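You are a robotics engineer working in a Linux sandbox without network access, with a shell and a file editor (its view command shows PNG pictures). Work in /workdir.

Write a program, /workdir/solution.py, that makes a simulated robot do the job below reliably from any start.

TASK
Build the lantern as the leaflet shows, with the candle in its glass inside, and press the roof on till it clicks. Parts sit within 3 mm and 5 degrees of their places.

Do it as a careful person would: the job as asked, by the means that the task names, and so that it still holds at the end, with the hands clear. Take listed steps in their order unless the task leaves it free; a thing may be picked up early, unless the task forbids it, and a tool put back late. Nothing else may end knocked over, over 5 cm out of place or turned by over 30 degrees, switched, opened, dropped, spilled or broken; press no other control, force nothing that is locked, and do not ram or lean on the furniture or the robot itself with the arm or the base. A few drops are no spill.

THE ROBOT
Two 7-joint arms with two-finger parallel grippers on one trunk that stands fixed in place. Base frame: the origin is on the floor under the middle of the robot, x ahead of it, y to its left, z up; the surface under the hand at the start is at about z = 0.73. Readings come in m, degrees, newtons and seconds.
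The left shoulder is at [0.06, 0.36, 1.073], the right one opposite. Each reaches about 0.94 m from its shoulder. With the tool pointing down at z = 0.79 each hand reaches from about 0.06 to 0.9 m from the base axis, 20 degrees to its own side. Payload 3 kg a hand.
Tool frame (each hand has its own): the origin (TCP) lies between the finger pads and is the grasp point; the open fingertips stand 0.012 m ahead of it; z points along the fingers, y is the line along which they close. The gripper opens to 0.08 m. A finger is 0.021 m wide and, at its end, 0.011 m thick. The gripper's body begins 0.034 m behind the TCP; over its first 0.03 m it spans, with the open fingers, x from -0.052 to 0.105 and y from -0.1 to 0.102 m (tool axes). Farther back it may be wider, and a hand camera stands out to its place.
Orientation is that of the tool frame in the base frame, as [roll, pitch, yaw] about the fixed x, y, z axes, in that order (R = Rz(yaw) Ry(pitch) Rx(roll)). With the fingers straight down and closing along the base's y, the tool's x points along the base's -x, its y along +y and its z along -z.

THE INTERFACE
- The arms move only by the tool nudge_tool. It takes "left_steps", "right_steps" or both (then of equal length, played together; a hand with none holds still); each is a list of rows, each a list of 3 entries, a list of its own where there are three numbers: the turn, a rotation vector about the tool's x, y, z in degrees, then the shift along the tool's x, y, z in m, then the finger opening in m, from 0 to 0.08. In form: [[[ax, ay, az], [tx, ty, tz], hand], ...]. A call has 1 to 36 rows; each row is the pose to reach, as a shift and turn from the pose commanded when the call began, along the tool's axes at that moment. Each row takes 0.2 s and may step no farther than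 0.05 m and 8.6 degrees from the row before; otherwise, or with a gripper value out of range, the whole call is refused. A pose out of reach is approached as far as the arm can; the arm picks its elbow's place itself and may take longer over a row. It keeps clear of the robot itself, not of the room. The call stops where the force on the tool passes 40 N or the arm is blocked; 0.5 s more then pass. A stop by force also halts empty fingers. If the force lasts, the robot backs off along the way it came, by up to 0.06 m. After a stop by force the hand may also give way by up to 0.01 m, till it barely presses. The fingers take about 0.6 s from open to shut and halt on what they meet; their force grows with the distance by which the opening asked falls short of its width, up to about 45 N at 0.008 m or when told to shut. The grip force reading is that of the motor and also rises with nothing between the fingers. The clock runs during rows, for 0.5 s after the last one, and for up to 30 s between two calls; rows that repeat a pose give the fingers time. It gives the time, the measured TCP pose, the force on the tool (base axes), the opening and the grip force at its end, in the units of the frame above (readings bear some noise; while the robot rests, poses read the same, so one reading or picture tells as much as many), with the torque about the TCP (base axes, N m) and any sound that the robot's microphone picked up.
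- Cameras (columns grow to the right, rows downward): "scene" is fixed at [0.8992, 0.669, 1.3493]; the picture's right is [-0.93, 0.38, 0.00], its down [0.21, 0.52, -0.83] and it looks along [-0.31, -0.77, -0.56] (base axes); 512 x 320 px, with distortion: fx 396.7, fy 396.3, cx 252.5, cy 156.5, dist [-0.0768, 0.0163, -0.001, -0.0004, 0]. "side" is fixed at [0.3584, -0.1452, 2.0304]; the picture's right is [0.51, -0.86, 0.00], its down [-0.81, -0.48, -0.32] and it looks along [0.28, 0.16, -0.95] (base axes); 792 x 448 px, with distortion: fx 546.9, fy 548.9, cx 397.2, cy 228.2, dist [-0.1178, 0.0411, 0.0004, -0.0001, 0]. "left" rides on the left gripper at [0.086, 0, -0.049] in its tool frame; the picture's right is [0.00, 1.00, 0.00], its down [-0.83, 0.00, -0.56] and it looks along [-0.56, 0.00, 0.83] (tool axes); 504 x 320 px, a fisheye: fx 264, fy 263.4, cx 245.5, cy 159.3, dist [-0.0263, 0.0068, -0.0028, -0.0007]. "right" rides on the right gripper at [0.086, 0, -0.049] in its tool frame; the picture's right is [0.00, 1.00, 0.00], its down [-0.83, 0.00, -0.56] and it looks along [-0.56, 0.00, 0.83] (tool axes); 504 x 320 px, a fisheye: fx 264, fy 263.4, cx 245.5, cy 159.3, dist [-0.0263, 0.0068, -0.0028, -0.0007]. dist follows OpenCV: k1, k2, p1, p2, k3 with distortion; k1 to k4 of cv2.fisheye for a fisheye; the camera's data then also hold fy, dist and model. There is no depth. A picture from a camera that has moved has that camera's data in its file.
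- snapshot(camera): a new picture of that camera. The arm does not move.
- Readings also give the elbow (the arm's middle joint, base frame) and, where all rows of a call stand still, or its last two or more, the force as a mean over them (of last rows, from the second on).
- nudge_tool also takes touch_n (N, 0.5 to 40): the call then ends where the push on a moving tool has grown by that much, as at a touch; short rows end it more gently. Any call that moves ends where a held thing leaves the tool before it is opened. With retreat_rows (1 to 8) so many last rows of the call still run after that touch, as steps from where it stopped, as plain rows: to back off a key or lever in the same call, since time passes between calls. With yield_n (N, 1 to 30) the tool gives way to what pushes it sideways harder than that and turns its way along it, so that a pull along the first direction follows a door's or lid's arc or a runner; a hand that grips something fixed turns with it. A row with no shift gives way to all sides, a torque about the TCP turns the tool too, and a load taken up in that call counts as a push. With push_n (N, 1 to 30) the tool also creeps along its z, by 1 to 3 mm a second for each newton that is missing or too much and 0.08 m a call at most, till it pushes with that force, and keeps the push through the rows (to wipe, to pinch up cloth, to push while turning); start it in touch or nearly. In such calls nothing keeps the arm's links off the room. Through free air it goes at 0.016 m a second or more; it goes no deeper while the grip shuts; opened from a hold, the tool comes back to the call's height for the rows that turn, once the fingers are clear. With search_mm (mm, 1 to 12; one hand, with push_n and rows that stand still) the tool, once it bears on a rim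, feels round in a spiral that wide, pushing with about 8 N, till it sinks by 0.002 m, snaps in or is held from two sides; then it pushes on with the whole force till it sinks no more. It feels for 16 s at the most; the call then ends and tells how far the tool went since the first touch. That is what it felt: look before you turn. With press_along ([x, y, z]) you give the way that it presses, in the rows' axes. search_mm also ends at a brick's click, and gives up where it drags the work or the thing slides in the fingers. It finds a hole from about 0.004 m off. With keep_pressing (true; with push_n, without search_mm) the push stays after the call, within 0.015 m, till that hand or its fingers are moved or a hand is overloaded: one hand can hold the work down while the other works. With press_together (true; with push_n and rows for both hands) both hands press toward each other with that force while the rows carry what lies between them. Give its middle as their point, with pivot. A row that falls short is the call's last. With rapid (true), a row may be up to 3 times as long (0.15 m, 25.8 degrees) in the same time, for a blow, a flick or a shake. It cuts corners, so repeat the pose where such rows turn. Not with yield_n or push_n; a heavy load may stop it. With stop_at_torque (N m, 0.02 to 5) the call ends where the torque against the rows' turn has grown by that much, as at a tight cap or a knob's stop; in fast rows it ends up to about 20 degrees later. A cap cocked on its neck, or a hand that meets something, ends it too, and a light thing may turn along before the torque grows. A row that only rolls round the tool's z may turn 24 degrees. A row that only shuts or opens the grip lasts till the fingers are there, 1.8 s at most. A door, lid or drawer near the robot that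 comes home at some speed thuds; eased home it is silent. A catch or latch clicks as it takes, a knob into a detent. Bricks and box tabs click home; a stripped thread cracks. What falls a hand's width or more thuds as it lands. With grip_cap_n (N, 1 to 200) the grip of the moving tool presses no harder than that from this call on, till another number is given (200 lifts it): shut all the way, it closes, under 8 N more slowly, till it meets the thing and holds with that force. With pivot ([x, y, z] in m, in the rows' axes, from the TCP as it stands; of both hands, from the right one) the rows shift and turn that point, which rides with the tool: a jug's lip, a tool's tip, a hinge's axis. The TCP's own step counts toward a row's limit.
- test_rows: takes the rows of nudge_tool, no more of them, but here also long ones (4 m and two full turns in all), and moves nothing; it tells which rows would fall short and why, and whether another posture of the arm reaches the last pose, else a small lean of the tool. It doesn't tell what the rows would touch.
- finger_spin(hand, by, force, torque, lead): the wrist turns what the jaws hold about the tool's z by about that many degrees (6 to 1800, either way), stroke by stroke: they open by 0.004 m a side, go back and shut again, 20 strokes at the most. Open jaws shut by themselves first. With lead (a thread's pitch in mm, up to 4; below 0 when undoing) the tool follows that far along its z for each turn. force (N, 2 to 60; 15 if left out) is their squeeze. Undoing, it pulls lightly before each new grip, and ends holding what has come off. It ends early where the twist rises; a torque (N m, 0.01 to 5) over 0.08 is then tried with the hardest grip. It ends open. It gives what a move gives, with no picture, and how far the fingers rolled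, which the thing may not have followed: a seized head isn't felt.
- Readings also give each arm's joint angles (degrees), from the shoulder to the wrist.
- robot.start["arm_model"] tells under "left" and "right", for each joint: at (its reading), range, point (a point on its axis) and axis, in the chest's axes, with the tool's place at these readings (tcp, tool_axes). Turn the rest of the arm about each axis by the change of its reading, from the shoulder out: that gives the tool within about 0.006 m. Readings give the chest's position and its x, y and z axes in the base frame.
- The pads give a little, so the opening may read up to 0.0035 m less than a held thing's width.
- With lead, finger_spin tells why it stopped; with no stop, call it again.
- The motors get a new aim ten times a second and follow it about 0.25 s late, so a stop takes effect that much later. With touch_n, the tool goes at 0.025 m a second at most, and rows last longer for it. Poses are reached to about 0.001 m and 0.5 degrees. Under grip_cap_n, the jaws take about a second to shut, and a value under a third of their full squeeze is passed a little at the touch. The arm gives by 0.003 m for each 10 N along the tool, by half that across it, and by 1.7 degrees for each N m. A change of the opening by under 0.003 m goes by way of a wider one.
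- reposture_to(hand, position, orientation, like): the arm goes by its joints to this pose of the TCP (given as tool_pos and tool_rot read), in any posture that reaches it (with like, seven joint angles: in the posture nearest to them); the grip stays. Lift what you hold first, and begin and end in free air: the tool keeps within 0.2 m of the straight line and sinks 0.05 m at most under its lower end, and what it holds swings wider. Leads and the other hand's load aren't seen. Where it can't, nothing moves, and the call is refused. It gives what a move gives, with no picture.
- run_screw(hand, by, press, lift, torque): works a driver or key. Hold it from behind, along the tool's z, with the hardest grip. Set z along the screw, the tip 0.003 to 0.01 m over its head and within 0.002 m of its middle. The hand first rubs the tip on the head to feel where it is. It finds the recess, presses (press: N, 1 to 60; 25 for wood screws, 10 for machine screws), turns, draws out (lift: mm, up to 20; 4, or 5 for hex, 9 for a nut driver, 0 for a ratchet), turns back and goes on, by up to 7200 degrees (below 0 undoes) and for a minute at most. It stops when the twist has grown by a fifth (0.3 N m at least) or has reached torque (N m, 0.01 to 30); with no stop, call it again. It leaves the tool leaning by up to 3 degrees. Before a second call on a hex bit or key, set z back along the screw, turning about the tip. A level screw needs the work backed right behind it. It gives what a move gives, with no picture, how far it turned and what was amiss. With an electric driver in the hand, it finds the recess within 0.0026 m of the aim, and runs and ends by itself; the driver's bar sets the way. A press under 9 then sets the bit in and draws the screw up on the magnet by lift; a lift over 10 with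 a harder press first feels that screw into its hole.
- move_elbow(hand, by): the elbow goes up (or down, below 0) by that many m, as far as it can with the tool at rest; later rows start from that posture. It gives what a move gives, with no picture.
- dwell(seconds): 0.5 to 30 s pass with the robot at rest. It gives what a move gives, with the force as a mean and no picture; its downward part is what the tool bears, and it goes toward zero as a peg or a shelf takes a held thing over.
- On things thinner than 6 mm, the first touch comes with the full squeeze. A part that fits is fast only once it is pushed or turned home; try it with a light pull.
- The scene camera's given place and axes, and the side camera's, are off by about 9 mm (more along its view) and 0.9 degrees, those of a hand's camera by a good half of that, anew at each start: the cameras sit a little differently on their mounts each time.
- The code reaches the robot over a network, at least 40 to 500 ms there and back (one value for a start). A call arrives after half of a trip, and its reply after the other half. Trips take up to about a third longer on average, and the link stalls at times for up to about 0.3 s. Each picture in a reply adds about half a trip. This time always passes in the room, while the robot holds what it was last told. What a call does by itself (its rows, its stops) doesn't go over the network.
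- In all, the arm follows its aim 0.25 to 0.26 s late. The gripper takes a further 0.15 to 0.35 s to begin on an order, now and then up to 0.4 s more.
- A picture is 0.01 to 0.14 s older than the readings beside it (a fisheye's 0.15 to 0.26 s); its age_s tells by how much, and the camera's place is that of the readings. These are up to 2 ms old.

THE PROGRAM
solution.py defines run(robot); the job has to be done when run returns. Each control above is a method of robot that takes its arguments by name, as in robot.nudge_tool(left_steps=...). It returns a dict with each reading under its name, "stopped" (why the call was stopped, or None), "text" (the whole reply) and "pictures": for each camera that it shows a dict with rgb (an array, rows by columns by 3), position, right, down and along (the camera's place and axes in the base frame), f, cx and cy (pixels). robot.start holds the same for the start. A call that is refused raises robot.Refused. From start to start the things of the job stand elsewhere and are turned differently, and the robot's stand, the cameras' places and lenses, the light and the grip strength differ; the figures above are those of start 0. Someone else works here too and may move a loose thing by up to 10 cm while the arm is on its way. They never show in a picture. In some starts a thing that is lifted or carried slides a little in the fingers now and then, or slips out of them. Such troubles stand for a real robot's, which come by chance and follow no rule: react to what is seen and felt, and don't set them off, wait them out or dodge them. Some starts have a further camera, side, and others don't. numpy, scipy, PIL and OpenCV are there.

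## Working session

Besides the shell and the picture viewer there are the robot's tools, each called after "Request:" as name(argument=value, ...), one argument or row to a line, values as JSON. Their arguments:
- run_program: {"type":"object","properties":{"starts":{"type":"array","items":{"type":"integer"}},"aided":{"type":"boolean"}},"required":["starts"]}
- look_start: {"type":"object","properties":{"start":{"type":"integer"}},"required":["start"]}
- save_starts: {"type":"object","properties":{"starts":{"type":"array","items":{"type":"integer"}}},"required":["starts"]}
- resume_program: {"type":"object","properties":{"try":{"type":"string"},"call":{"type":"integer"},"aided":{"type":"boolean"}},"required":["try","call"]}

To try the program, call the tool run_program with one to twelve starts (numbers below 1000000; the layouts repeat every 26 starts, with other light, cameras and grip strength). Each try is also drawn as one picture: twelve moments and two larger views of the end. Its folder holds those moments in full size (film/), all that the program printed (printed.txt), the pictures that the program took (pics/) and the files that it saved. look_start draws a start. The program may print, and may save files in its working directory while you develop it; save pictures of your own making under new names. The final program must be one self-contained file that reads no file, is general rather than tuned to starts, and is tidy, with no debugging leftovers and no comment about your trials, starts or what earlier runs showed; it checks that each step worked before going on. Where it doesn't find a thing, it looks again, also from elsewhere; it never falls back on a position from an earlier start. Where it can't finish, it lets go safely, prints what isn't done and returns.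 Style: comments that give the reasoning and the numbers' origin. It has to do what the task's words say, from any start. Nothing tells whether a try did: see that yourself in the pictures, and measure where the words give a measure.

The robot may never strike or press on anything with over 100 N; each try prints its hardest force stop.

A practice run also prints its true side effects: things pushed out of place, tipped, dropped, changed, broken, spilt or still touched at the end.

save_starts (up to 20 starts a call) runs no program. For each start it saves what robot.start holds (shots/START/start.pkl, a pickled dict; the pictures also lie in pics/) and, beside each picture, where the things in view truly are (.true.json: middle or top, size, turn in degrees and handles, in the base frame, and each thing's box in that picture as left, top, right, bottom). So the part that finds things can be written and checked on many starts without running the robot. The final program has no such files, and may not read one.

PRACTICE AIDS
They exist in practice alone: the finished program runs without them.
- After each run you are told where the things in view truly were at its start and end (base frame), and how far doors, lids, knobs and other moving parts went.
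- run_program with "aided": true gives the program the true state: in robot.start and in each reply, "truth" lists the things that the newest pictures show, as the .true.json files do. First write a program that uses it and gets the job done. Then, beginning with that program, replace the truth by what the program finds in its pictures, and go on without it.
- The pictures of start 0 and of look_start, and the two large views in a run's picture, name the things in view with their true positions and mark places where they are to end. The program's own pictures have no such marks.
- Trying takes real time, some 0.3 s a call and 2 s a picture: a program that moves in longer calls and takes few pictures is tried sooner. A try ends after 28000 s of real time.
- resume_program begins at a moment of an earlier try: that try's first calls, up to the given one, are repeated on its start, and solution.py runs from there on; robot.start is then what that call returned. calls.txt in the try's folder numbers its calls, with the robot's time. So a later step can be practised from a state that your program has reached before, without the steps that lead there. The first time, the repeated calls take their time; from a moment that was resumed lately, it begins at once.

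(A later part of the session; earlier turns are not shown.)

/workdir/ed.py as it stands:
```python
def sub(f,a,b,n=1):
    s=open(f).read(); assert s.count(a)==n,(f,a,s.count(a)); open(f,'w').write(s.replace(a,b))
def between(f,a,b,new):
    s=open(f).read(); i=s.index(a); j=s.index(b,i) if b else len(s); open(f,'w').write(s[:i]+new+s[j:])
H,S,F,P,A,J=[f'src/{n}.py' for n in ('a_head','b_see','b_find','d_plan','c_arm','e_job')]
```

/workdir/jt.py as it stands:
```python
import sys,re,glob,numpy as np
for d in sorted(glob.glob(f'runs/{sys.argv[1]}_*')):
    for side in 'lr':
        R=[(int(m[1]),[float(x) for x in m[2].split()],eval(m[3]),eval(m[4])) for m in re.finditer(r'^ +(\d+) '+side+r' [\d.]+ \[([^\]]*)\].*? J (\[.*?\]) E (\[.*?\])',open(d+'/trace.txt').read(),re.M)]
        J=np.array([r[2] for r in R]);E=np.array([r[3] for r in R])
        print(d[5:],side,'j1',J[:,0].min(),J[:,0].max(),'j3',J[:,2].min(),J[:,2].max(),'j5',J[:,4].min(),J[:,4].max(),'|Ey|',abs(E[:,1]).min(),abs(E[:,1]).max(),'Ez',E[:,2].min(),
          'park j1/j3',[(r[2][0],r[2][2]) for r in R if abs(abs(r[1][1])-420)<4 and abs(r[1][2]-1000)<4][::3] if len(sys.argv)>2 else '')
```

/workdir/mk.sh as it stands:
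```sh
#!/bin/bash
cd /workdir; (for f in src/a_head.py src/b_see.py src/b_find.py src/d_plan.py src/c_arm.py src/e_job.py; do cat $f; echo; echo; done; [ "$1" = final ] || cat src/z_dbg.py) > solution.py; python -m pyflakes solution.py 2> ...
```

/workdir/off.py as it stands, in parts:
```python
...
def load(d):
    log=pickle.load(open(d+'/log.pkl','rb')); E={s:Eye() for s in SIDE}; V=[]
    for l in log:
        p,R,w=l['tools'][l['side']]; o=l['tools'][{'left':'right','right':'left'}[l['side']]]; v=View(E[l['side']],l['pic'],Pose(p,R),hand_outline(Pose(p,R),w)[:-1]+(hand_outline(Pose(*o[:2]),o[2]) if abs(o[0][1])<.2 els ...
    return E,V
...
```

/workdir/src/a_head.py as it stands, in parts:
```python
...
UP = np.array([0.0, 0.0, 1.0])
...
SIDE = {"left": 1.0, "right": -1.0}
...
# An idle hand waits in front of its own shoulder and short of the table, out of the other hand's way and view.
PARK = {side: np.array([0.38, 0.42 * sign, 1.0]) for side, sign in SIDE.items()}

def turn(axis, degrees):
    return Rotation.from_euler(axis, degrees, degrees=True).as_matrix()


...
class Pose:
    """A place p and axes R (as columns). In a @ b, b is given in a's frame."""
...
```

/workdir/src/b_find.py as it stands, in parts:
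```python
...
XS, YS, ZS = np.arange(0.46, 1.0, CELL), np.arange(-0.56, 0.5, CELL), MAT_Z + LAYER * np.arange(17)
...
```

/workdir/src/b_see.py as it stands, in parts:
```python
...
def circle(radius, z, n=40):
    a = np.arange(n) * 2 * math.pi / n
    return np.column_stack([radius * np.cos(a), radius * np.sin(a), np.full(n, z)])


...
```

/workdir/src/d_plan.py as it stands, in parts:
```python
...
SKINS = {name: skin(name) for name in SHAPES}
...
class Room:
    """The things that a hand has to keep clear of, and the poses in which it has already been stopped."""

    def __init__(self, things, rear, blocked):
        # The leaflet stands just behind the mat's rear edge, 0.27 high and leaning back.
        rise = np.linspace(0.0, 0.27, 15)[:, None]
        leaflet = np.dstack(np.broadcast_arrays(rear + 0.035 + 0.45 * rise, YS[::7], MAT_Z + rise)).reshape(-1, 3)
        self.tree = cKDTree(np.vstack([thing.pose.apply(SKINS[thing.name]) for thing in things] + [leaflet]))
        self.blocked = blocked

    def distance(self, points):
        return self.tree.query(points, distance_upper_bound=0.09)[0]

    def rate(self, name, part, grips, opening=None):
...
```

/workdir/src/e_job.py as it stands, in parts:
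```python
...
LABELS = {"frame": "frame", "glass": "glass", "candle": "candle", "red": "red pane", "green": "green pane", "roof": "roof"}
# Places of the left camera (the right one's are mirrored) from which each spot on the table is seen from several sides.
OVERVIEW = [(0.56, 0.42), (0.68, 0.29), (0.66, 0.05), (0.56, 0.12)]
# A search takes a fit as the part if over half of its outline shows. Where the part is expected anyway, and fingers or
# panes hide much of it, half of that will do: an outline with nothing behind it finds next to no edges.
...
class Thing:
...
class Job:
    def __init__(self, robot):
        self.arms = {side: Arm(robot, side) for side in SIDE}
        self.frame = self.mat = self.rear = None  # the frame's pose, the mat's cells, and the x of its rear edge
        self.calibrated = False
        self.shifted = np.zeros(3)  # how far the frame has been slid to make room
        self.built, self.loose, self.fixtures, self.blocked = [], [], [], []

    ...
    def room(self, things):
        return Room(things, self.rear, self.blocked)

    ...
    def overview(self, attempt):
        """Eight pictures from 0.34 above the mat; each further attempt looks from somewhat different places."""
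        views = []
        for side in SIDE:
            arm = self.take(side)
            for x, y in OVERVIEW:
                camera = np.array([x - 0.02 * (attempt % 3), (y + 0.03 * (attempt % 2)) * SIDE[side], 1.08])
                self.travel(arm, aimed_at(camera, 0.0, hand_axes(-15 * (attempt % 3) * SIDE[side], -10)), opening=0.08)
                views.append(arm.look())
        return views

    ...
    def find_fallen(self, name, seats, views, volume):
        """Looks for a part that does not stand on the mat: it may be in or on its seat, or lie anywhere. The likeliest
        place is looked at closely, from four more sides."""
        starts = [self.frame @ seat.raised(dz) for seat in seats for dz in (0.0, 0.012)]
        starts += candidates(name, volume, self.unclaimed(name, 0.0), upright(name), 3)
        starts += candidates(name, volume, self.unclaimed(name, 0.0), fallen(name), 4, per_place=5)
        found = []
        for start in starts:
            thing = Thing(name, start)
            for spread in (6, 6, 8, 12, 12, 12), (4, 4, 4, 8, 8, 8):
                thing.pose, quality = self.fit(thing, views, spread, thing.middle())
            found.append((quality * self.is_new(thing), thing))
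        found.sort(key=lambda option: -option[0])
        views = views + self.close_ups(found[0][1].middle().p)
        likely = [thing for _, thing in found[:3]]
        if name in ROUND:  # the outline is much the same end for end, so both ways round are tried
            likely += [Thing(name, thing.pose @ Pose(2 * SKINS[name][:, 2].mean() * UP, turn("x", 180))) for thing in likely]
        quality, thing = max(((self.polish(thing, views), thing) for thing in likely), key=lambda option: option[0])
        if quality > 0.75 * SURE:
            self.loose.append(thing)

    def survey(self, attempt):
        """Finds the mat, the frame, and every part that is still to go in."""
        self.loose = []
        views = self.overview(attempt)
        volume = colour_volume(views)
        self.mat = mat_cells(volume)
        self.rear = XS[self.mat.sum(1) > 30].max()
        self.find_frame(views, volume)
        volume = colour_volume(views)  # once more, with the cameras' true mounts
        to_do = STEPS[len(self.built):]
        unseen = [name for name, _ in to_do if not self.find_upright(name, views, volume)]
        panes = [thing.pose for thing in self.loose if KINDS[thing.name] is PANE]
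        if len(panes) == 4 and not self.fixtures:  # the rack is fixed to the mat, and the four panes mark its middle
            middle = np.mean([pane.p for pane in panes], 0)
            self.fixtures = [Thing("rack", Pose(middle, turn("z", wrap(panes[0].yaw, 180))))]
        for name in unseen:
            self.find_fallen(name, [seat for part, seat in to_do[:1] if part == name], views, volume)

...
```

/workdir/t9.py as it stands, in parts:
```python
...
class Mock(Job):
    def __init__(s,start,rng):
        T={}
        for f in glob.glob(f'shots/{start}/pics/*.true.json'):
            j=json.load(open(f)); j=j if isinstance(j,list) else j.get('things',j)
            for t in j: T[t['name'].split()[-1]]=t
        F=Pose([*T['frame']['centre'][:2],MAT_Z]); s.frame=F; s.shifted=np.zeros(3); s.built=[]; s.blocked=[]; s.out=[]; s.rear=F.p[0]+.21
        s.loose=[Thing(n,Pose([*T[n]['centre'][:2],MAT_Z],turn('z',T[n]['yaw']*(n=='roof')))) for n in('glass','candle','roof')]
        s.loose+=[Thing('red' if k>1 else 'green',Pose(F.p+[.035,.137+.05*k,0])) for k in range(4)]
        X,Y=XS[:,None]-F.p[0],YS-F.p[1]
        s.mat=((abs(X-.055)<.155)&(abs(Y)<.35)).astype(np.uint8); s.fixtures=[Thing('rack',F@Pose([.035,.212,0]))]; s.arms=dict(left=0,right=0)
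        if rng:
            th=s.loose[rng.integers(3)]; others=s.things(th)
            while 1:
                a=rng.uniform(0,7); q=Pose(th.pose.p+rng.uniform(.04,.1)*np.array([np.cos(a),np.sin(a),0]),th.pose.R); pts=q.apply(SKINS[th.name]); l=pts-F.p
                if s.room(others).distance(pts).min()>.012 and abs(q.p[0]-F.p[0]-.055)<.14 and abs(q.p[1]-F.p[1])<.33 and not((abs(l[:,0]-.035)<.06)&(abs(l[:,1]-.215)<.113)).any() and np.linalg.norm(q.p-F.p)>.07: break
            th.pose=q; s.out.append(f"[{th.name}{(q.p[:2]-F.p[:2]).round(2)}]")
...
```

Request:
run_program(
  starts=[1,3,12,18,21,24],
  aided=true,
)

```text
start 1: the program ran to its end; ended at 857 s after 472 calls; force stops 0; side effects: none; picture: runs/027_start1/film.png
truly, at the start (base frame, m): amber votive glass middle [0.7, -0.199, 0.759], turned 40.0 degrees; striped votive candle middle [0.832, 0.007, 0.77], turned -44.0 degrees; lantern pane middle [0.765, 0.317, 0.783], turned 0.0 degrees; lantern pane middle [0.765, 0.217, 0.783], turned 0.0 degrees; lantern pane middle [0.765, 0.267, 0.783], turned 0.0 degrees; lantern pane middle [0.765, 0.167, 0.783], turned 0.0 degrees; lantern roof middle [0.819, -0.21, 0.77], turned 136.0 degrees; lantern frame middle [0.73, 0.03, 0.79], turned -90.0 degrees; lantern board middle [0.785, 0.03, 0.743], turned -90.0 degrees
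truly, at the end (base frame, m): amber votive glass middle [0.73, 0.03, 0.771], turned 82.0 degrees; striped votive candle middle [0.729, 0.031, 0.787], turned 35.0 degrees; lantern pane middle [0.691, 0.031, 0.795], turned -90.0 degrees; lantern pane middle [0.729, -0.008, 0.795], turned 0.0 degrees; lantern pane middle [0.769, 0.031, 0.795], turned -90.0 degrees; lantern pane middle [0.731, 0.07, 0.795], turned 0.0 degrees; lantern roof middle [0.73, 0.031, 0.865], turned 180.0 degrees; door middle [0.05, -0.622, 0.999], turned to 0.0 degrees (shut 0.0, open 100.0)
truly, parts that move: door turns from 0 (shut) to 100 (open) degrees: 0 at the start, 0 to 0 on the way, 0 at the end
  ! 67 stopped in row 9 (right hand): the held thing left the tool; the commanded pose is now the measured one
  @ 67 Looking again: the part has slipped from the right hand
  > 107 set_aside glass[708.3,-232.1,761.2]y-167.6t89.7 right s7.9 pick y102 l30 put y140 [715.0,-230.0,739.0]y0.0t0.0
  > 192 slide_frame left s8.8 pick y-0 l0 put y-0 [-42.0,0.0,0.0]y0.0t0.0
  > 205 set_aside candle[832.1,6.7,739.0]y0.0t0.0 left s5.9 pick y170 l25 put y-150 [730.0,-110.0,739.0]y0.0t0.0
  > 266 slide_frame left s15.0 pick y-0 l0 put y-0 [42.0,-0.0,-0.0]y0.0t0.0
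The lantern is built and its roof has clicked on.
t 857.5 cpu 231

start 3: the program ran to its end; ended at 686 s after 399 calls; force stops 0; side effects: none; picture: runs/027_start3/film.png
truly, at the start (base frame, m): amber votive glass middle [0.592, -0.158, 0.759], turned -54.0 degrees; striped votive candle middle [0.794, -0.093, 0.77], turned 70.0 degrees; lantern pane middle [0.715, 0.267, 0.783], turned 0.0 degrees; lantern pane middle [0.715, 0.167, 0.783], turned 0.0 degrees; lantern pane middle [0.715, 0.217, 0.783], turned 0.0 degrees; lantern pane middle [0.715, 0.117, 0.783], turned 0.0 degrees; lantern roof middle [0.728, -0.258, 0.77], turned -112.0 degrees; lantern frame middle [0.68, -0.02, 0.79], turned -90.0 degrees; lantern board middle [0.735, -0.02, 0.743], turned -90.0 degrees
truly, at the end (base frame, m): amber votive glass middle [0.68, -0.02, 0.771], turned -71.0 degrees; striped votive candle middle [0.681, -0.02, 0.787], turned 53.0 degrees; lantern pane middle [0.72, -0.021, 0.795], turned -90.0 degrees; lantern pane middle [0.68, -0.059, 0.795], turned 0.0 degrees; lantern pane middle [0.641, -0.019, 0.795], turned -90.0 degrees; lantern pane middle [0.68, 0.019, 0.795], turned 0.0 degrees; lantern roof middle [0.68, -0.02, 0.865], turned -89.0 degrees
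  ! 64 stopped in row 3 (left hand): the held thing left the tool; the commanded pose is now the measured one
  @ 64 Looking again: the part has slipped from the left hand
  ! 138 stopped in row 9 (right hand): the held thing left the tool; the commanded pose is now the measured one
  @ 138 Looking again: the part has slipped from the right hand
The lantern is built and its roof has clicked on.
t 686.2 cpu 105

start 12: the program ran to its end; ended at 602 s after 319 calls; force stops 0; side effects: none; picture: runs/027_start12/film.png
truly, at the start (base frame, m): amber votive glass middle [0.695, -0.131, 0.759], turned 139.0 degrees; striped votive candle middle [0.801, -0.089, 0.77], turned -134.0 degrees; lantern pane middle [0.715, 0.267, 0.783], turned 0.0 degrees; lantern pane middle [0.715, 0.167, 0.783], turned 0.0 degrees; lantern pane middle [0.715, 0.217, 0.783], turned 0.0 degrees; lantern pane middle [0.715, 0.117, 0.783], turned 0.0 degrees; lantern roof middle [0.803, -0.266, 0.77], turned -110.0 degrees; lantern frame middle [0.68, -0.02, 0.79], turned -90.0 degrees; lantern board middle [0.735, -0.02, 0.743], turned -90.0 degrees
truly, at the end (base frame, m): amber votive glass middle [0.681, -0.02, 0.771], turned 123.0 degrees; striped votive candle middle [0.681, -0.02, 0.787], turned -144.0 degrees; lantern pane middle [0.72, -0.02, 0.795], turned -90.0 degrees; lantern pane middle [0.681, -0.059, 0.795], turned 0.0 degrees; lantern pane middle [0.641, -0.02, 0.795], turned -90.0 degrees; lantern pane middle [0.68, 0.019, 0.795], turned 0.0 degrees; lantern roof middle [0.68, -0.02, 0.865], turned -90.0 degrees
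  @ 55 Looking again: the glass is no longer where it was
The lantern is built and its roof has clicked on.
t 601.7 cpu 85

start 18: the program ran to its end; ended at 622 s after 319 calls; force stops 0; side effects: none; picture: runs/027_start18/film.png
truly, at the start (base frame, m): amber votive glass middle [0.709, 0.182, 0.759], turned 110.0 degrees; striped votive candle middle [0.76, -0.058, 0.77], turned -116.0 degrees; lantern pane middle [0.815, 0.367, 0.783], turned 0.0 degrees; lantern pane middle [0.815, 0.267, 0.783], turned 0.0 degrees; lantern pane middle [0.815, 0.317, 0.783], turned 0.0 degrees; lantern pane middle [0.815, 0.217, 0.783], turned 0.0 degrees; lantern roof middle [0.857, -0.051, 0.77], turned 79.0 degrees; lantern frame middle [0.78, 0.08, 0.79], turned -90.0 degrees
truly, at the end (base frame, m): amber votive glass middle [0.78, 0.08, 0.771], turned 118.0 degrees; striped votive candle middle [0.78, 0.079, 0.787], turned -174.0 degrees; lantern pane middle [0.818, 0.079, 0.795], turned -90.0 degrees; lantern pane middle [0.78, 0.041, 0.795], turned 0.0 degrees; lantern pane middle [0.741, 0.079, 0.795], turned -90.0 degrees; lantern pane middle [0.779, 0.119, 0.795], turned 0.0 degrees; lantern roof middle [0.78, 0.08, 0.865], turned 90.0 degrees; door middle [0.1, -0.572, 0.999], turned to 0.0 degrees (shut 0.0, open 100.0)
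truly, parts that move: door turns from 0 (shut) to 100 (open) degrees: 0 at the start, 0 to 0 on the way, 0 at the end
  > 45 set_aside glass[708.8,182.2,738.9]y-2.5t0.0 left s9.9 pick y-17 l15 put y-0 [715.0,250.0,739.0]y0.0t0.0
  > 92 set_aside candle[759.9,-57.9,739.0]y-1.1t0.0 right s11.1 pick y59 l0 put y35 [715.0,-50.0,739.0]y0.0t0.0
  unwind 112 right [-11. -35.   0. 164.   0.  52.  -6.] [ -9. -35.  -2. 163.  -1.  52. -10.] [ 380. -420. 1000.]
The lantern is built and its roof has clicked on.
t 622.0 cpu 81

start 21: the program ran to its end; ended at 554 s after 307 calls; force stops 0; side effects: none; picture: runs/027_start21/film.png
truly, at the start (base frame, m): amber votive glass middle [0.728, -0.067, 0.759], turned -117.0 degrees; striped votive candle middle [0.725, -0.162, 0.77], turned 18.0 degrees; lantern pane middle [0.765, 0.317, 0.783], turned 0.0 degrees; lantern pane middle [0.765, 0.217, 0.783], turned 0.0 degrees; lantern pane middle [0.765, 0.267, 0.783], turned 0.0 degrees; lantern pane middle [0.765, 0.167, 0.783], turned 0.0 degrees; lantern roof middle [0.826, -0.232, 0.77], turned -74.0 degrees; lantern frame middle [0.73, 0.03, 0.79], turned -90.0 degrees; lantern board middle [0.785, 0.03, 0.743], turned -90.0 degrees
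truly, at the end (base frame, m): amber votive glass middle [0.73, 0.03, 0.771], turned 153.0 degrees; striped votive candle middle [0.73, 0.031, 0.787], turned 18.0 degrees; lantern pane middle [0.768, 0.031, 0.795], turned -90.0 degrees; lantern pane middle [0.73, -0.009, 0.795], turned 0.0 degrees; lantern pane middle [0.691, 0.03, 0.795], turned -90.0 degrees; lantern pane middle [0.73, 0.069, 0.795], turned 0.0 degrees; lantern roof middle [0.73, 0.03, 0.865], turned -90.0 degrees; door middle [0.05, -0.622, 0.999], turned to 0.0 degrees (shut 0.0, open 100.0)
truly, parts that move: door turns from 0 (shut) to 100 (open) degrees: 0 at the start, 0 to 0 on the way, 0 at the end
  unwind 54 left [-10. -35.   0. 163.   0.  52. -16.] [-12. -35.   1. 163.   1.  52. -11.] [ 380.  420. 1000.]
  unwind 307 right [-12. -36.   0. 164.   0.  53.   1.] [ -4. -36.  -7. 164.  -5.  52.  -7.] [ 380. -420. 1000.]
The lantern is built and its roof has clicked on.
t 551.1 cpu 97

start 24: the program ran to its end; ended at 629 s after 335 calls; force stops 0; side effects: none; picture: runs/027_start24/film.png
truly, at the start (base frame, m): amber votive glass middle [0.846, -0.009, 0.759], turned -123.0 degrees; striped votive candle middle [0.805, -0.162, 0.77], turned -69.0 degrees; lantern pane middle [0.715, 0.217, 0.783], turned 0.0 degrees; lantern pane middle [0.715, 0.117, 0.783], turned 0.0 degrees; lantern pane middle [0.715, 0.167, 0.783], turned 0.0 degrees; lantern pane middle [0.715, 0.067, 0.783], turned 0.0 degrees; lantern roof middle [0.833, -0.271, 0.77], turned 34.0 degrees; lantern frame middle [0.68, -0.07, 0.79], turned -90.0 degrees; lantern board middle [0.735, -0.07, 0.743], turned -90.0 degrees
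truly, at the end (base frame, m): amber votive glass middle [0.679, -0.071, 0.771], turned -141.0 degrees; striped votive candle middle [0.679, -0.07, 0.787], turned -69.0 degrees; lantern pane middle [0.64, -0.071, 0.795], turned -91.0 degrees; lantern pane middle [0.678, -0.109, 0.795], turned -1.0 degrees; lantern pane middle [0.718, -0.071, 0.795], turned -91.0 degrees; lantern pane middle [0.68, -0.032, 0.795], turned -1.0 degrees; lantern roof middle [0.679, -0.071, 0.865], turned -1.0 degrees
  > 51 set_aside glass[845.9,-9.3,739.0]y2.5t0.0 right s4.7 pick y42 l25 put y100 [760.0,-200.0,739.0]y0.0t0.0
The lantern is built and its roof has clicked on.
t 629.0 cpu 102
```

```bash
cd /workdir; python jt.py 027; python jt.py 024 | head -8; grep -h -o 'E \[[-0-9, ]*\]' runs/027_*/trace.txt | tr -d 'E[],' | awk '{if($1<m)m=$1} END{print "min elbow x",m}'; grep -h 'test' runs/027_*/trace.txt | cut -c1-110 | sed 's/[0-9.]\+/N/g' | sort | uniq -c | sort -rn | head
```

```text
027_start1 l j1 -27 29 j3 -10 41 j5 -56 24 |Ey| 174 403 Ez 1070 park j1/j3 
027_start1 r j1 -26 37 j3 -13 31 j5 -100 20 |Ey| 187 448 Ez 1135 park j1/j3 
027_start12 l j1 -26 27 j3 -11 36 j5 -30 23 |Ey| 223 393 Ez 1166 park j1/j3 
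027_start12 r j1 -12 38 j3 -10 17 j5 -13 14 |Ey| 212 394 Ez 1104 park j1/j3 
027_start18 l j1 -14 26 j3 -9 33 j5 -26 18 |Ey| 205 412 Ez 1103 park j1/j3 
027_start18 r j1 -9 41 j3 -19 19 j5 -14 20 |Ey| 175 405 Ez 1104 park j1/j3 
027_start21 l j1 -49 27 j3 -16 47 j5 -41 32 |Ey| 190 402 Ez 1144 park j1/j3 
027_start21 r j1 -11 38 j3 -27 16 j5 -21 22 |Ey| 186 432 Ez 1147 park j1/j3 
027_start24 l j1 -26 31 j3 -10 42 j5 -38 22 |Ey| 200 374 Ez 1125 park j1/j3 
027_start24 r j1 -23 31 j3 -16 41 j5 -24 18 |Ey| 243 426 Ez 1039 park j1/j3 
027_start3 l j1 -10 38 j3 -17 29 j5 -22 17 |Ey| 154 389 Ez 1169 park j1/j3 
027_start3 r j1 -12 37 j3 -21 18 j5 -13 19 |Ey| 220 413 Ez 1112 park j1/j3 
024_start1 l j1 -28 26 j3 -8 45 j5 -51 22 |Ey| 229 382 Ez 1055 park j1/j3 
024_start1 r j1 -9 35 j3 -15 19 j5 -16 19 |Ey| 192 381 Ez 1138 park j1/j3 
024_start16 l j1 -6 30 j3 -9 29 j5 -24 19 |Ey| 204 375 Ez 1107 park j1/j3 
024_start16 r j1 -16 35 j3 -8 20 j5 -16 20 |Ey| 220 372 Ez 1141 park j1/j3 
024_start17 l j1 -20 30 j3 -9 29 j5 -22 23 |Ey| 202 385 Ez 1176 park j1/j3 
024_start17 r j1 -12 34 j3 -8 21 j5 -16 22 |Ey| 222 383 Ez 1129 park j1/j3 
024_start19 l j1 -18 36 j3 -9 32 j5 -22 17 |Ey| 170 383 Ez 1094 park j1/j3 
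024_start19 r j1 -31 30 j3 -22 60 j5 -51 22 |Ey| 218 412 Ez 1068 park j1/j3 
min elbow x -72
     84     test every row is in reach
     18     test left hand would fall short: row N (row N: the arm would meet the other arm; short by N m and N 
     11     test right hand would fall short: row N (row N: the arm would meet the other arm; short by N m and N
      7     test left hand would fall short: row N (row N: the arm would meet the other arm; short by N m and N d
      1     test right hand would fall short: row N (row N: the arm would meet the other arm; short by N m and N 
```

View /workdir/runs/027_start1/film.png

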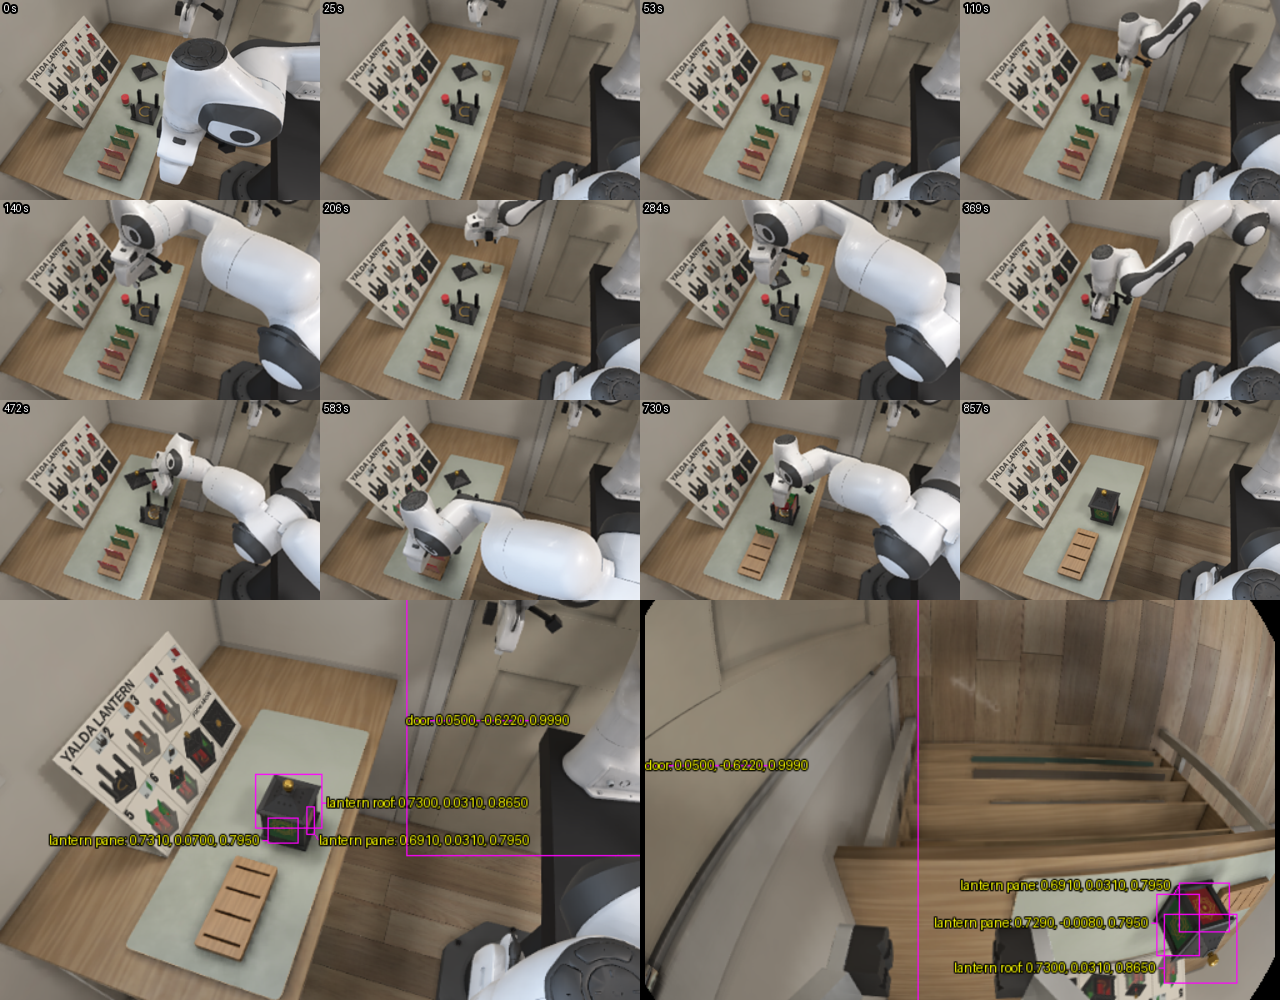

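```bash
cd /workdir; ls runs/027_start18/film | head -20; python - <<'E'
import glob,json,pickle,numpy as np,cv2
for f in glob.glob('shots/*/pics/*.true.json')+glob.glob('runs/027_start18/**/*.true.json',recursive=True):
    j=json.load(open(f)); j=j if isinstance(j,list) else j.get('things',j)
    for t in j:
        if 'door' in t['name']: print(f,t); break
L=pickle.load(open('runs/027_start18/log.pkl','rb'))
n=0
for p in L:
    for t in p['truth'] or []:
        if 'door' in t['name'] and n<1: print(p['tag'],t); n+=1
p=L[4]['pic']
def px(P):
    d=np.array(P)-p['position']; x,y,z=d@p['right'],d@p['down'],d@p['along']; r=np.hypot(x,y); a=np.arctan2(r,z); s=a/r*np.polyval([*p['dist'][::-1],1],a*a)
    return int(2*(p['cx']+p['f']*s*x)),int(2*(p['cy']+p['fy']*s*y))
im=cv2.resize(np.ascontiguousarray(p['rgb']),None,fx=2,fy=2)
for y,c in((-.5,(0,255,0)),(-.55,(255,0,0)),(-.6,(0,0,255))):
    for x in np.arange(.55,1.1,.02): cv2.circle(im,px([x,y,.73]),2,c,-1)
cv2.imwrite('v/wall.png',im[...,::-1])
E
```

```text
00_0s.png
01_26s.png
02_50s.png
03_73s.png
04_128s.png
05_171s.png
06_225s.png
07_284s.png
08_357s.png
09_418s.png
10_521s.png
11_622s.png
4 {'name': 'door', 'centre': [0.1, -0.572, 0.999], 'handles': [[-0.172, -0.492, 0.978]], 'moves': 'turns', 'axis': [0.0, 0.0, -1.0], 'pivot': [0.492, -0.548, 1.0], 'now': 0.0, 'shut_open': [0.0, 100.0]}
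```

View /workdir/v/wall.png

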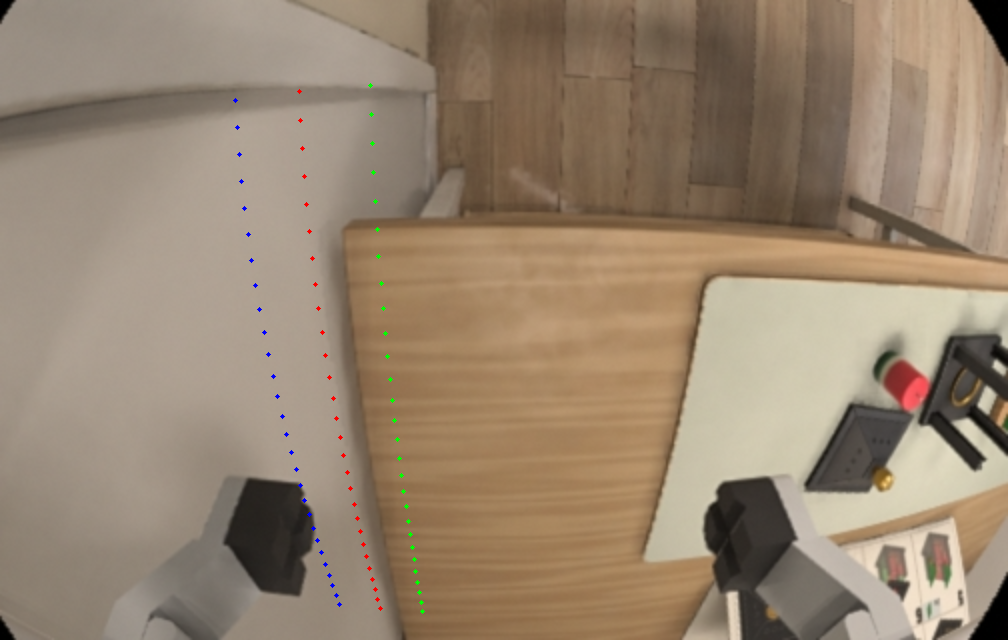

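```bash
cd /workdir; python - <<'E'
from ed import *
sub(H,'np.array([0.38, 0.42 * sign, 1.0])','np.array([0.4, 0.36 * sign, 1.05])')
between(J,'# Places of the left camera','# A search takes','''# Camera places from which each spot on the table is seen from several sides. The table's right end stands against a
# wall, so the right hand stays farther in.
OVERVIEW = {"left": [(0.56, 0.42), (0.68, 0.29), (0.66, 0.05), (0.56, 0.12)],
            "right": [(0.56, -0.36), (0.68, -0.27), (0.66, -0.05), (0.56, -0.12)]}
''')
sub(J,'''            for x, y in OVERVIEW:
                camera = np.array([x - 0.02 * (attempt % 3), (y + 0.03 * (attempt % 2)) * SIDE[side], 1.08])
''','''            for x, y in OVERVIEW[side]:
                camera = np.array([x - 0.02 * (attempt % 3), y + 0.03 * (attempt % 2), 1.08])
''')
sub(J,'''        self.frame = self.mat = self.rear = None  # the frame's pose, the mat's cells, and the x of its rear edge
''','''        self.frame = None  # the frame's pose
        self.mat = self.rear = self.right = None  # the mat's cells, the x of its rear edge and the y of its right one
''')
sub(J,'Room(things, self.rear, self.blocked)','Room(things, self.rear, self.right, self.blocked)')
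sub(J,'self.rear = XS[self.mat.sum(1) > 30].max()','self.rear, self.right = XS[self.mat.sum(1) > 30].max(), YS[self.mat.sum(0) > 30].min()')
sub(P,'def __init__(self, things, rear, blocked):','def __init__(self, things, rear, right, blocked):')
sub(P,'''        self.blocked = blocked

    def distance(self, points):
        return self.tree.query(points, distance_upper_bound=0.09)[0]
''','''        self.wall = right - 0.25  # the table ends at a wall, 0.28 beyond the mat; 3 cm are kept in hand
        self.blocked = blocked

    def distance(self, points):
        return np.minimum(self.tree.query(points, distance_upper_bound=0.09)[0], points[..., 1] - self.wall)
''')
sub('t9.py','s.rear=F.p[0]+.21','s.rear=F.p[0]+.21; s.right=F.p[1]-.35')
sub(J,'''            likely += [Thing(name, thing.pose @ Pose(2 * SKINS[name][:, 2].mean() * UP, turn("x", 180))) for thing in likely]
''','''            flip = Pose(2 * SKINS[name][:, 2].mean() * UP, turn("x", 180))
            likely += [Thing(name, thing.pose @ flip) for thing in likely]
''')
E
./mk.sh; nproc; (python t9.py "range(0,13)" & python t9.py "range(13,26)"; wait) 2>&1 | sort -n | cut -c1-200
```

```text
1321 solution.py
2
1 1 slide[-42.   0.] ca:l6/l25c13>[ 0.12 -0.11] slide[42. -0.] [79, 71, 79, 79] 33
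2 2 gl:r7/l15c12>[ 0.13 -0.06] [79, 71, 79, 79] 12
6 6 gl:r6/l20c12>[ 0.13 -0.02] [79, 71, 79, 79] 19
8 8 ca:r7/l30c19>[ 0.11 -0.07] [79, 71, 79, 79] 14
9 9 gl:r6/l30c17>[ 0.13 -0.05] [79, 71, 79, 79] 14
11 11 ca:r10/l10c15>[ 0.13 -0.07] [79, 71, 79, 79] 8
16 16 slide[-15. -26.] slide[15. 26.] [79, 71, 79, 79] 30
18 18 gl:l10/l15c14>[-0.06  0.17] ca:r11/l0c13>[-0.06 -0.13] [79, 79, 79, 79] 19
21 21 gl:r4/l0c3 [79, 71, 79, 79] 40
23 23 gl:r7/l25c19>[-0.01 -0.12] [79, 71, 79, 79] 19
24 24 gl:r5/l25c13>[ 0.08 -0.13] [79, 71, 79, 79] 32
```

```bash
cd /workdir; ./mk.sh; cat src/z_tip.py >> solution.py; echo "_SEED, _TIP, _UPTO = 1, ['glass','candle'], 2" >> solution.py; python -m pyflakes solution.py
```

```text
1321 solution.py
python3.13: No module named pyflakes
```

Request:
run_program(
  starts=[0,3,12,18],
  aided=true,
)

```text
start 0: the program ran to its end; ended at 450 s after 217 calls; force stops 0; side effects: none; picture: runs/028_start0/film.png
truly, at the start (base frame, m): amber votive glass middle [0.796, 0.071, 0.759], turned -148.0 degrees; striped votive candle middle [0.611, -0.236, 0.77], turned 78.0 degrees; lantern pane middle [0.715, 0.267, 0.783], turned 0.0 degrees; lantern pane middle [0.715, 0.167, 0.783], turned 0.0 degrees; lantern pane middle [0.715, 0.217, 0.783], turned 0.0 degrees; lantern pane middle [0.715, 0.117, 0.783], turned 0.0 degrees; lantern roof middle [0.827, -0.123, 0.77], turned -173.0 degrees; lantern frame middle [0.68, -0.02, 0.79], turned -90.0 degrees; lantern board middle [0.735, -0.02, 0.743], turned -90.0 degrees
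truly, at the end (base frame, m): amber votive glass middle [0.68, -0.02, 0.771], turned -137.0 degrees; striped votive candle middle [0.679, -0.02, 0.787], turned -136.0 degrees; lantern pane middle [0.715, 0.267, 0.783], turned 0.0 degrees; lantern pane middle [0.715, 0.167, 0.783], turned 0.0 degrees; lantern pane middle [0.715, 0.217, 0.783], turned 0.0 degrees; lantern pane middle [0.715, 0.117, 0.783], turned 0.0 degrees; lantern roof middle [0.827, -0.123, 0.77], turned -173.0 degrees; lantern frame middle [0.68, -0.02, 0.79], turned -90.0 degrees; lantern board middle [0.735, -0.02, 0.743], turned -90.0 degrees; lantern leaflet middle [1.028, -0.05, 0.863], turned -91.0 degrees
  @ 100 Looking again: tipped
  > 138 set_aside candle[645.5,-221.5,757.0]y-85.2t90.6 right s4.2 pick y110 l31 put y-35 [640.0,-215.0,739.0]y0.0t0.0
enough
t 449.5 cpu 168

start 3: the program ran to its end; ended at 528 s after 255 calls; force stops 0; side effects: none; picture: runs/028_start3/film.png
truly, at the start (base frame, m): amber votive glass middle [0.592, -0.158, 0.759], turned -54.0 degrees; striped votive candle middle [0.794, -0.093, 0.77], turned 70.0 degrees; lantern pane middle [0.715, 0.267, 0.783], turned 0.0 degrees; lantern pane middle [0.715, 0.167, 0.783], turned 0.0 degrees; lantern pane middle [0.715, 0.217, 0.783], turned 0.0 degrees; lantern pane middle [0.715, 0.117, 0.783], turned 0.0 degrees; lantern roof middle [0.728, -0.258, 0.77], turned -112.0 degrees; lantern frame middle [0.68, -0.02, 0.79], turned -90.0 degrees; lantern board middle [0.735, -0.02, 0.743], turned -90.0 degrees
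truly, at the end (base frame, m): amber votive glass middle [0.68, -0.019, 0.771], turned 17.0 degrees; striped votive candle middle [0.681, -0.019, 0.787], turned -122.0 degrees; lantern pane middle [0.715, 0.267, 0.783], turned 0.0 degrees; lantern pane middle [0.715, 0.167, 0.783], turned 0.0 degrees; lantern pane middle [0.715, 0.217, 0.783], turned 0.0 degrees; lantern pane middle [0.715, 0.117, 0.783], turned 0.0 degrees; lantern roof middle [0.728, -0.258, 0.77], turned -111.0 degrees; lantern frame middle [0.68, -0.02, 0.79], turned -90.0 degrees; lantern board middle [0.735, -0.02, 0.743], turned -90.0 degrees; lantern leaflet middle [1.025, -0.001, 0.863], turned -90.0 degrees
  ! 61 right hand out of reach, approached as far as the arm can: row 32 (row 32: joint 5 at its end (1 is at the sho
  @ 61 Looking again: the right arm fell short
  @ 141 Looking again: tipped
  > 179 set_aside candle[768.5,-95.3,756.7]y129.5t90.3 right s3.7 pick y106 l30 put y-95 [790.0,-125.0,739.0]y0.0t0.0
enough
t 528.2 cpu 184

start 12: the program ran to its end; ended at 976 s after 409 calls; force stops 0; side effects: none; picture: runs/028_start12/film.png
truly, at the start (base frame, m): amber votive glass middle [0.695, -0.131, 0.759], turned 139.0 degrees; striped votive candle middle [0.801, -0.089, 0.77], turned -134.0 degrees; lantern pane middle [0.715, 0.267, 0.783], turned 0.0 degrees; lantern pane middle [0.715, 0.167, 0.783], turned 0.0 degrees; lantern pane middle [0.715, 0.217, 0.783], turned 0.0 degrees; lantern pane middle [0.715, 0.117, 0.783], turned 0.0 degrees; lantern roof middle [0.803, -0.266, 0.77], turned -110.0 degrees; lantern frame middle [0.68, -0.02, 0.79], turned -90.0 degrees; lantern board middle [0.735, -0.02, 0.743], turned -90.0 degrees
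truly, at the end (base frame, m): amber votive glass middle [0.68, -0.02, 0.771], turned 90.0 degrees; striped votive candle middle [0.681, -0.02, 0.787], turned 155.0 degrees; lantern pane middle [0.715, 0.267, 0.783], turned 0.0 degrees; lantern pane middle [0.715, 0.167, 0.783], turned 0.0 degrees; lantern pane middle [0.715, 0.217, 0.783], turned 0.0 degrees; lantern pane middle [0.715, 0.117, 0.783], turned 0.0 degrees; lantern roof middle [0.803, -0.266, 0.77], turned -110.0 degrees; lantern frame middle [0.68, -0.02, 0.79], turned -90.0 degrees; lantern board middle [0.735, -0.02, 0.743], turned -90.0 degrees; lantern leaflet middle [1.021, -0.03, 0.863], turned -93.0 degrees
  unwind 54 left [ -0. -36.   0. 156.   0.  61.  -7.] [ -3. -37.   2. 156.   2.  60.  -1.] [ 400.  360. 1050.]
  @ 66 Looking again: tipped
  > 104 set_aside glass[681.9,-138.5,760.8]y-151.4t89.0 right s0.7 pick y-64 l50 put y40 [700.0,-155.0,739.0]y0.0t0.0
  @ 107 Looking again: the glass is no longer where it was
  @ 187 Looking again: tipped
  > 225 set_aside candle[761.9,-107.9,758.2]y-83.8t92.6 right s3.7 pick y110 l3 put y-0 [670.0,-200.0,756.0]y180.0t90.0
  ! 233 stopped in row 3 (right hand): the held thing left the tool; the commanded pose is now the measured one
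  @ 233 Looking again: the part has slipped from the right hand
  unwind 251 left [  1. -37.   0. 156.   0.  61.  10.] [  3. -37.  -3. 156.  -2.  60.   1.] [ 400.  360. 1050.]
  > 275 set_aside candle[775.6,-103.0,757.7]y-84.9t92.9 right s3.6 pick y109 l3 put y-0 [670.0,-200.0,756.0]y180.0t90.0
  > 331 set_aside candle[668.2,-199.7,755.6]y64.0t89.1 right s4.8 pick y0 l29 put y165 [670.0,-200.0,739.0]y0.0t0.0
enough
t 975.0 cpu 516

start 18: the program ran to its end; ended at 762 s after 330 calls; force stops 0; side effects: none; picture: runs/028_start18/film.png
truly, at the start (base frame, m): amber votive glass middle [0.709, 0.182, 0.759], turned 110.0 degrees; striped votive candle middle [0.76, -0.058, 0.77], turned -116.0 degrees; lantern pane middle [0.815, 0.367, 0.783], turned 0.0 degrees; lantern pane middle [0.815, 0.267, 0.783], turned 0.0 degrees; lantern pane middle [0.815, 0.317, 0.783], turned 0.0 degrees; lantern pane middle [0.815, 0.217, 0.783], turned 0.0 degrees; lantern roof middle [0.857, -0.051, 0.77], turned 79.0 degrees; lantern frame middle [0.78, 0.08, 0.79], turned -90.0 degrees
truly, at the end (base frame, m): amber votive glass middle [0.78, 0.079, 0.771], turned 135.0 degrees; striped votive candle middle [0.716, -0.05, 0.77], turned -125.0 degrees; lantern pane middle [0.815, 0.367, 0.783], turned 0.0 degrees; lantern pane middle [0.815, 0.267, 0.783], turned 0.0 degrees; lantern pane middle [0.815, 0.317, 0.783], turned 0.0 degrees; lantern pane middle [0.815, 0.217, 0.783], turned 0.0 degrees; lantern roof middle [0.857, -0.051, 0.77], turned 79.0 degrees; door middle [0.1, -0.572, 0.999], turned to -0.0 degrees (shut 0.0, open 100.0)
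truly, parts that move: door turns from 0 (shut) to 100 (open) degrees: 0 at the start, 0 to 0 on the way, -0 at the end
08.9,182.1,738.9]y2.0t0.0 left s9.9 pick y-18 l15 put y-0 [715.0,250.0,739.0]y0.0t0.0
  ! 62 left hand out of reach, approached as far as the arm can: row 31 (row 31: joint 5 at its end (1 is at the shou
  @ 62 Looking again: the left arm fell short
  > 94 set_aside glass[710.9,181.0,739.0]y0.0t0.0 left s9.3 pick y-20 l15 put y-0 [715.0,280.0,739.0]y0.0t0.0
  > 153 set_aside candle[760.4,-58.2,739.0]y-0.1t0.0 right s11.2 pick y55 l0 put y35 [715.0,-50.0,739.0]y0.0t0.0
  @ 169 Looking again: tipped
  ! 170 the right forearm leant on something, up to 20 N
  ! 170 stopped in row 26 (right hand): the arm was blocked; the commanded pose is now the measured one
  @ 170 Looking again: the right arm ran into something
  ! 171 the right forearm leant on something, up to 35 N
  ! 171 stopped in row 3 (right hand): the arm was blocked; the commanded pose is now the measured one
  @ 171 Looking again: the right arm ran into something
  ! 172 the right forearm leant on something, up to 42 N
  ! 172 stopped in row 4 (right hand): the arm was blocked; the commanded pose is now the measured one
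  @ 172 Looking again: the right arm ran into something
  @ 210 Looking again: the candle is not to be seen
  > 248 set_aside candle[769.5,-74.2,756.4]y-9.6t89.8 right s4.9 pick y7 l30 put y-165 [715.0,-50.0,739.0]y0.0t0.0
  ! 299 the right forearm leant on something, up to 63 N
  ! 299 stopped in row 11 (right hand): the arm was blocked; the commanded pose is now the measured one
  @ 299 Looking again: the right arm ran into something
  ! 326 the right forearm leant on something, up to 62 N
  ! 326 stopped in row 11 (right hand): the arm was blocked; the commanded pose is now the measured one
  @ 326 Looking again: the right arm ran into something
  ! 327 the right forearm leant on something, up to 53 N
  ! 327 stopped in row 3 (right hand): the arm was blocked; the commanded pose is now the measured one
  @ 327 Looking again: the right arm ran into something
  ! 328 the right forearm leant on something, up to 25 N
  ! 328 stopped in row 4 (right hand): the arm was blocked; the commanded pose is now the measured one
While standing down: the right arm ran into something
  ! 329 the right forearm leant on something, up to 26 N
  ! 329 stopped in row 3 (right hand): the arm was blocked (forearm on something outside); the commanded pose is now t
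While standing down: the right arm ran into something
Not in place: candle, red pane, red pane, green pane, green pane, roof
t 761.6 cpu 296
```

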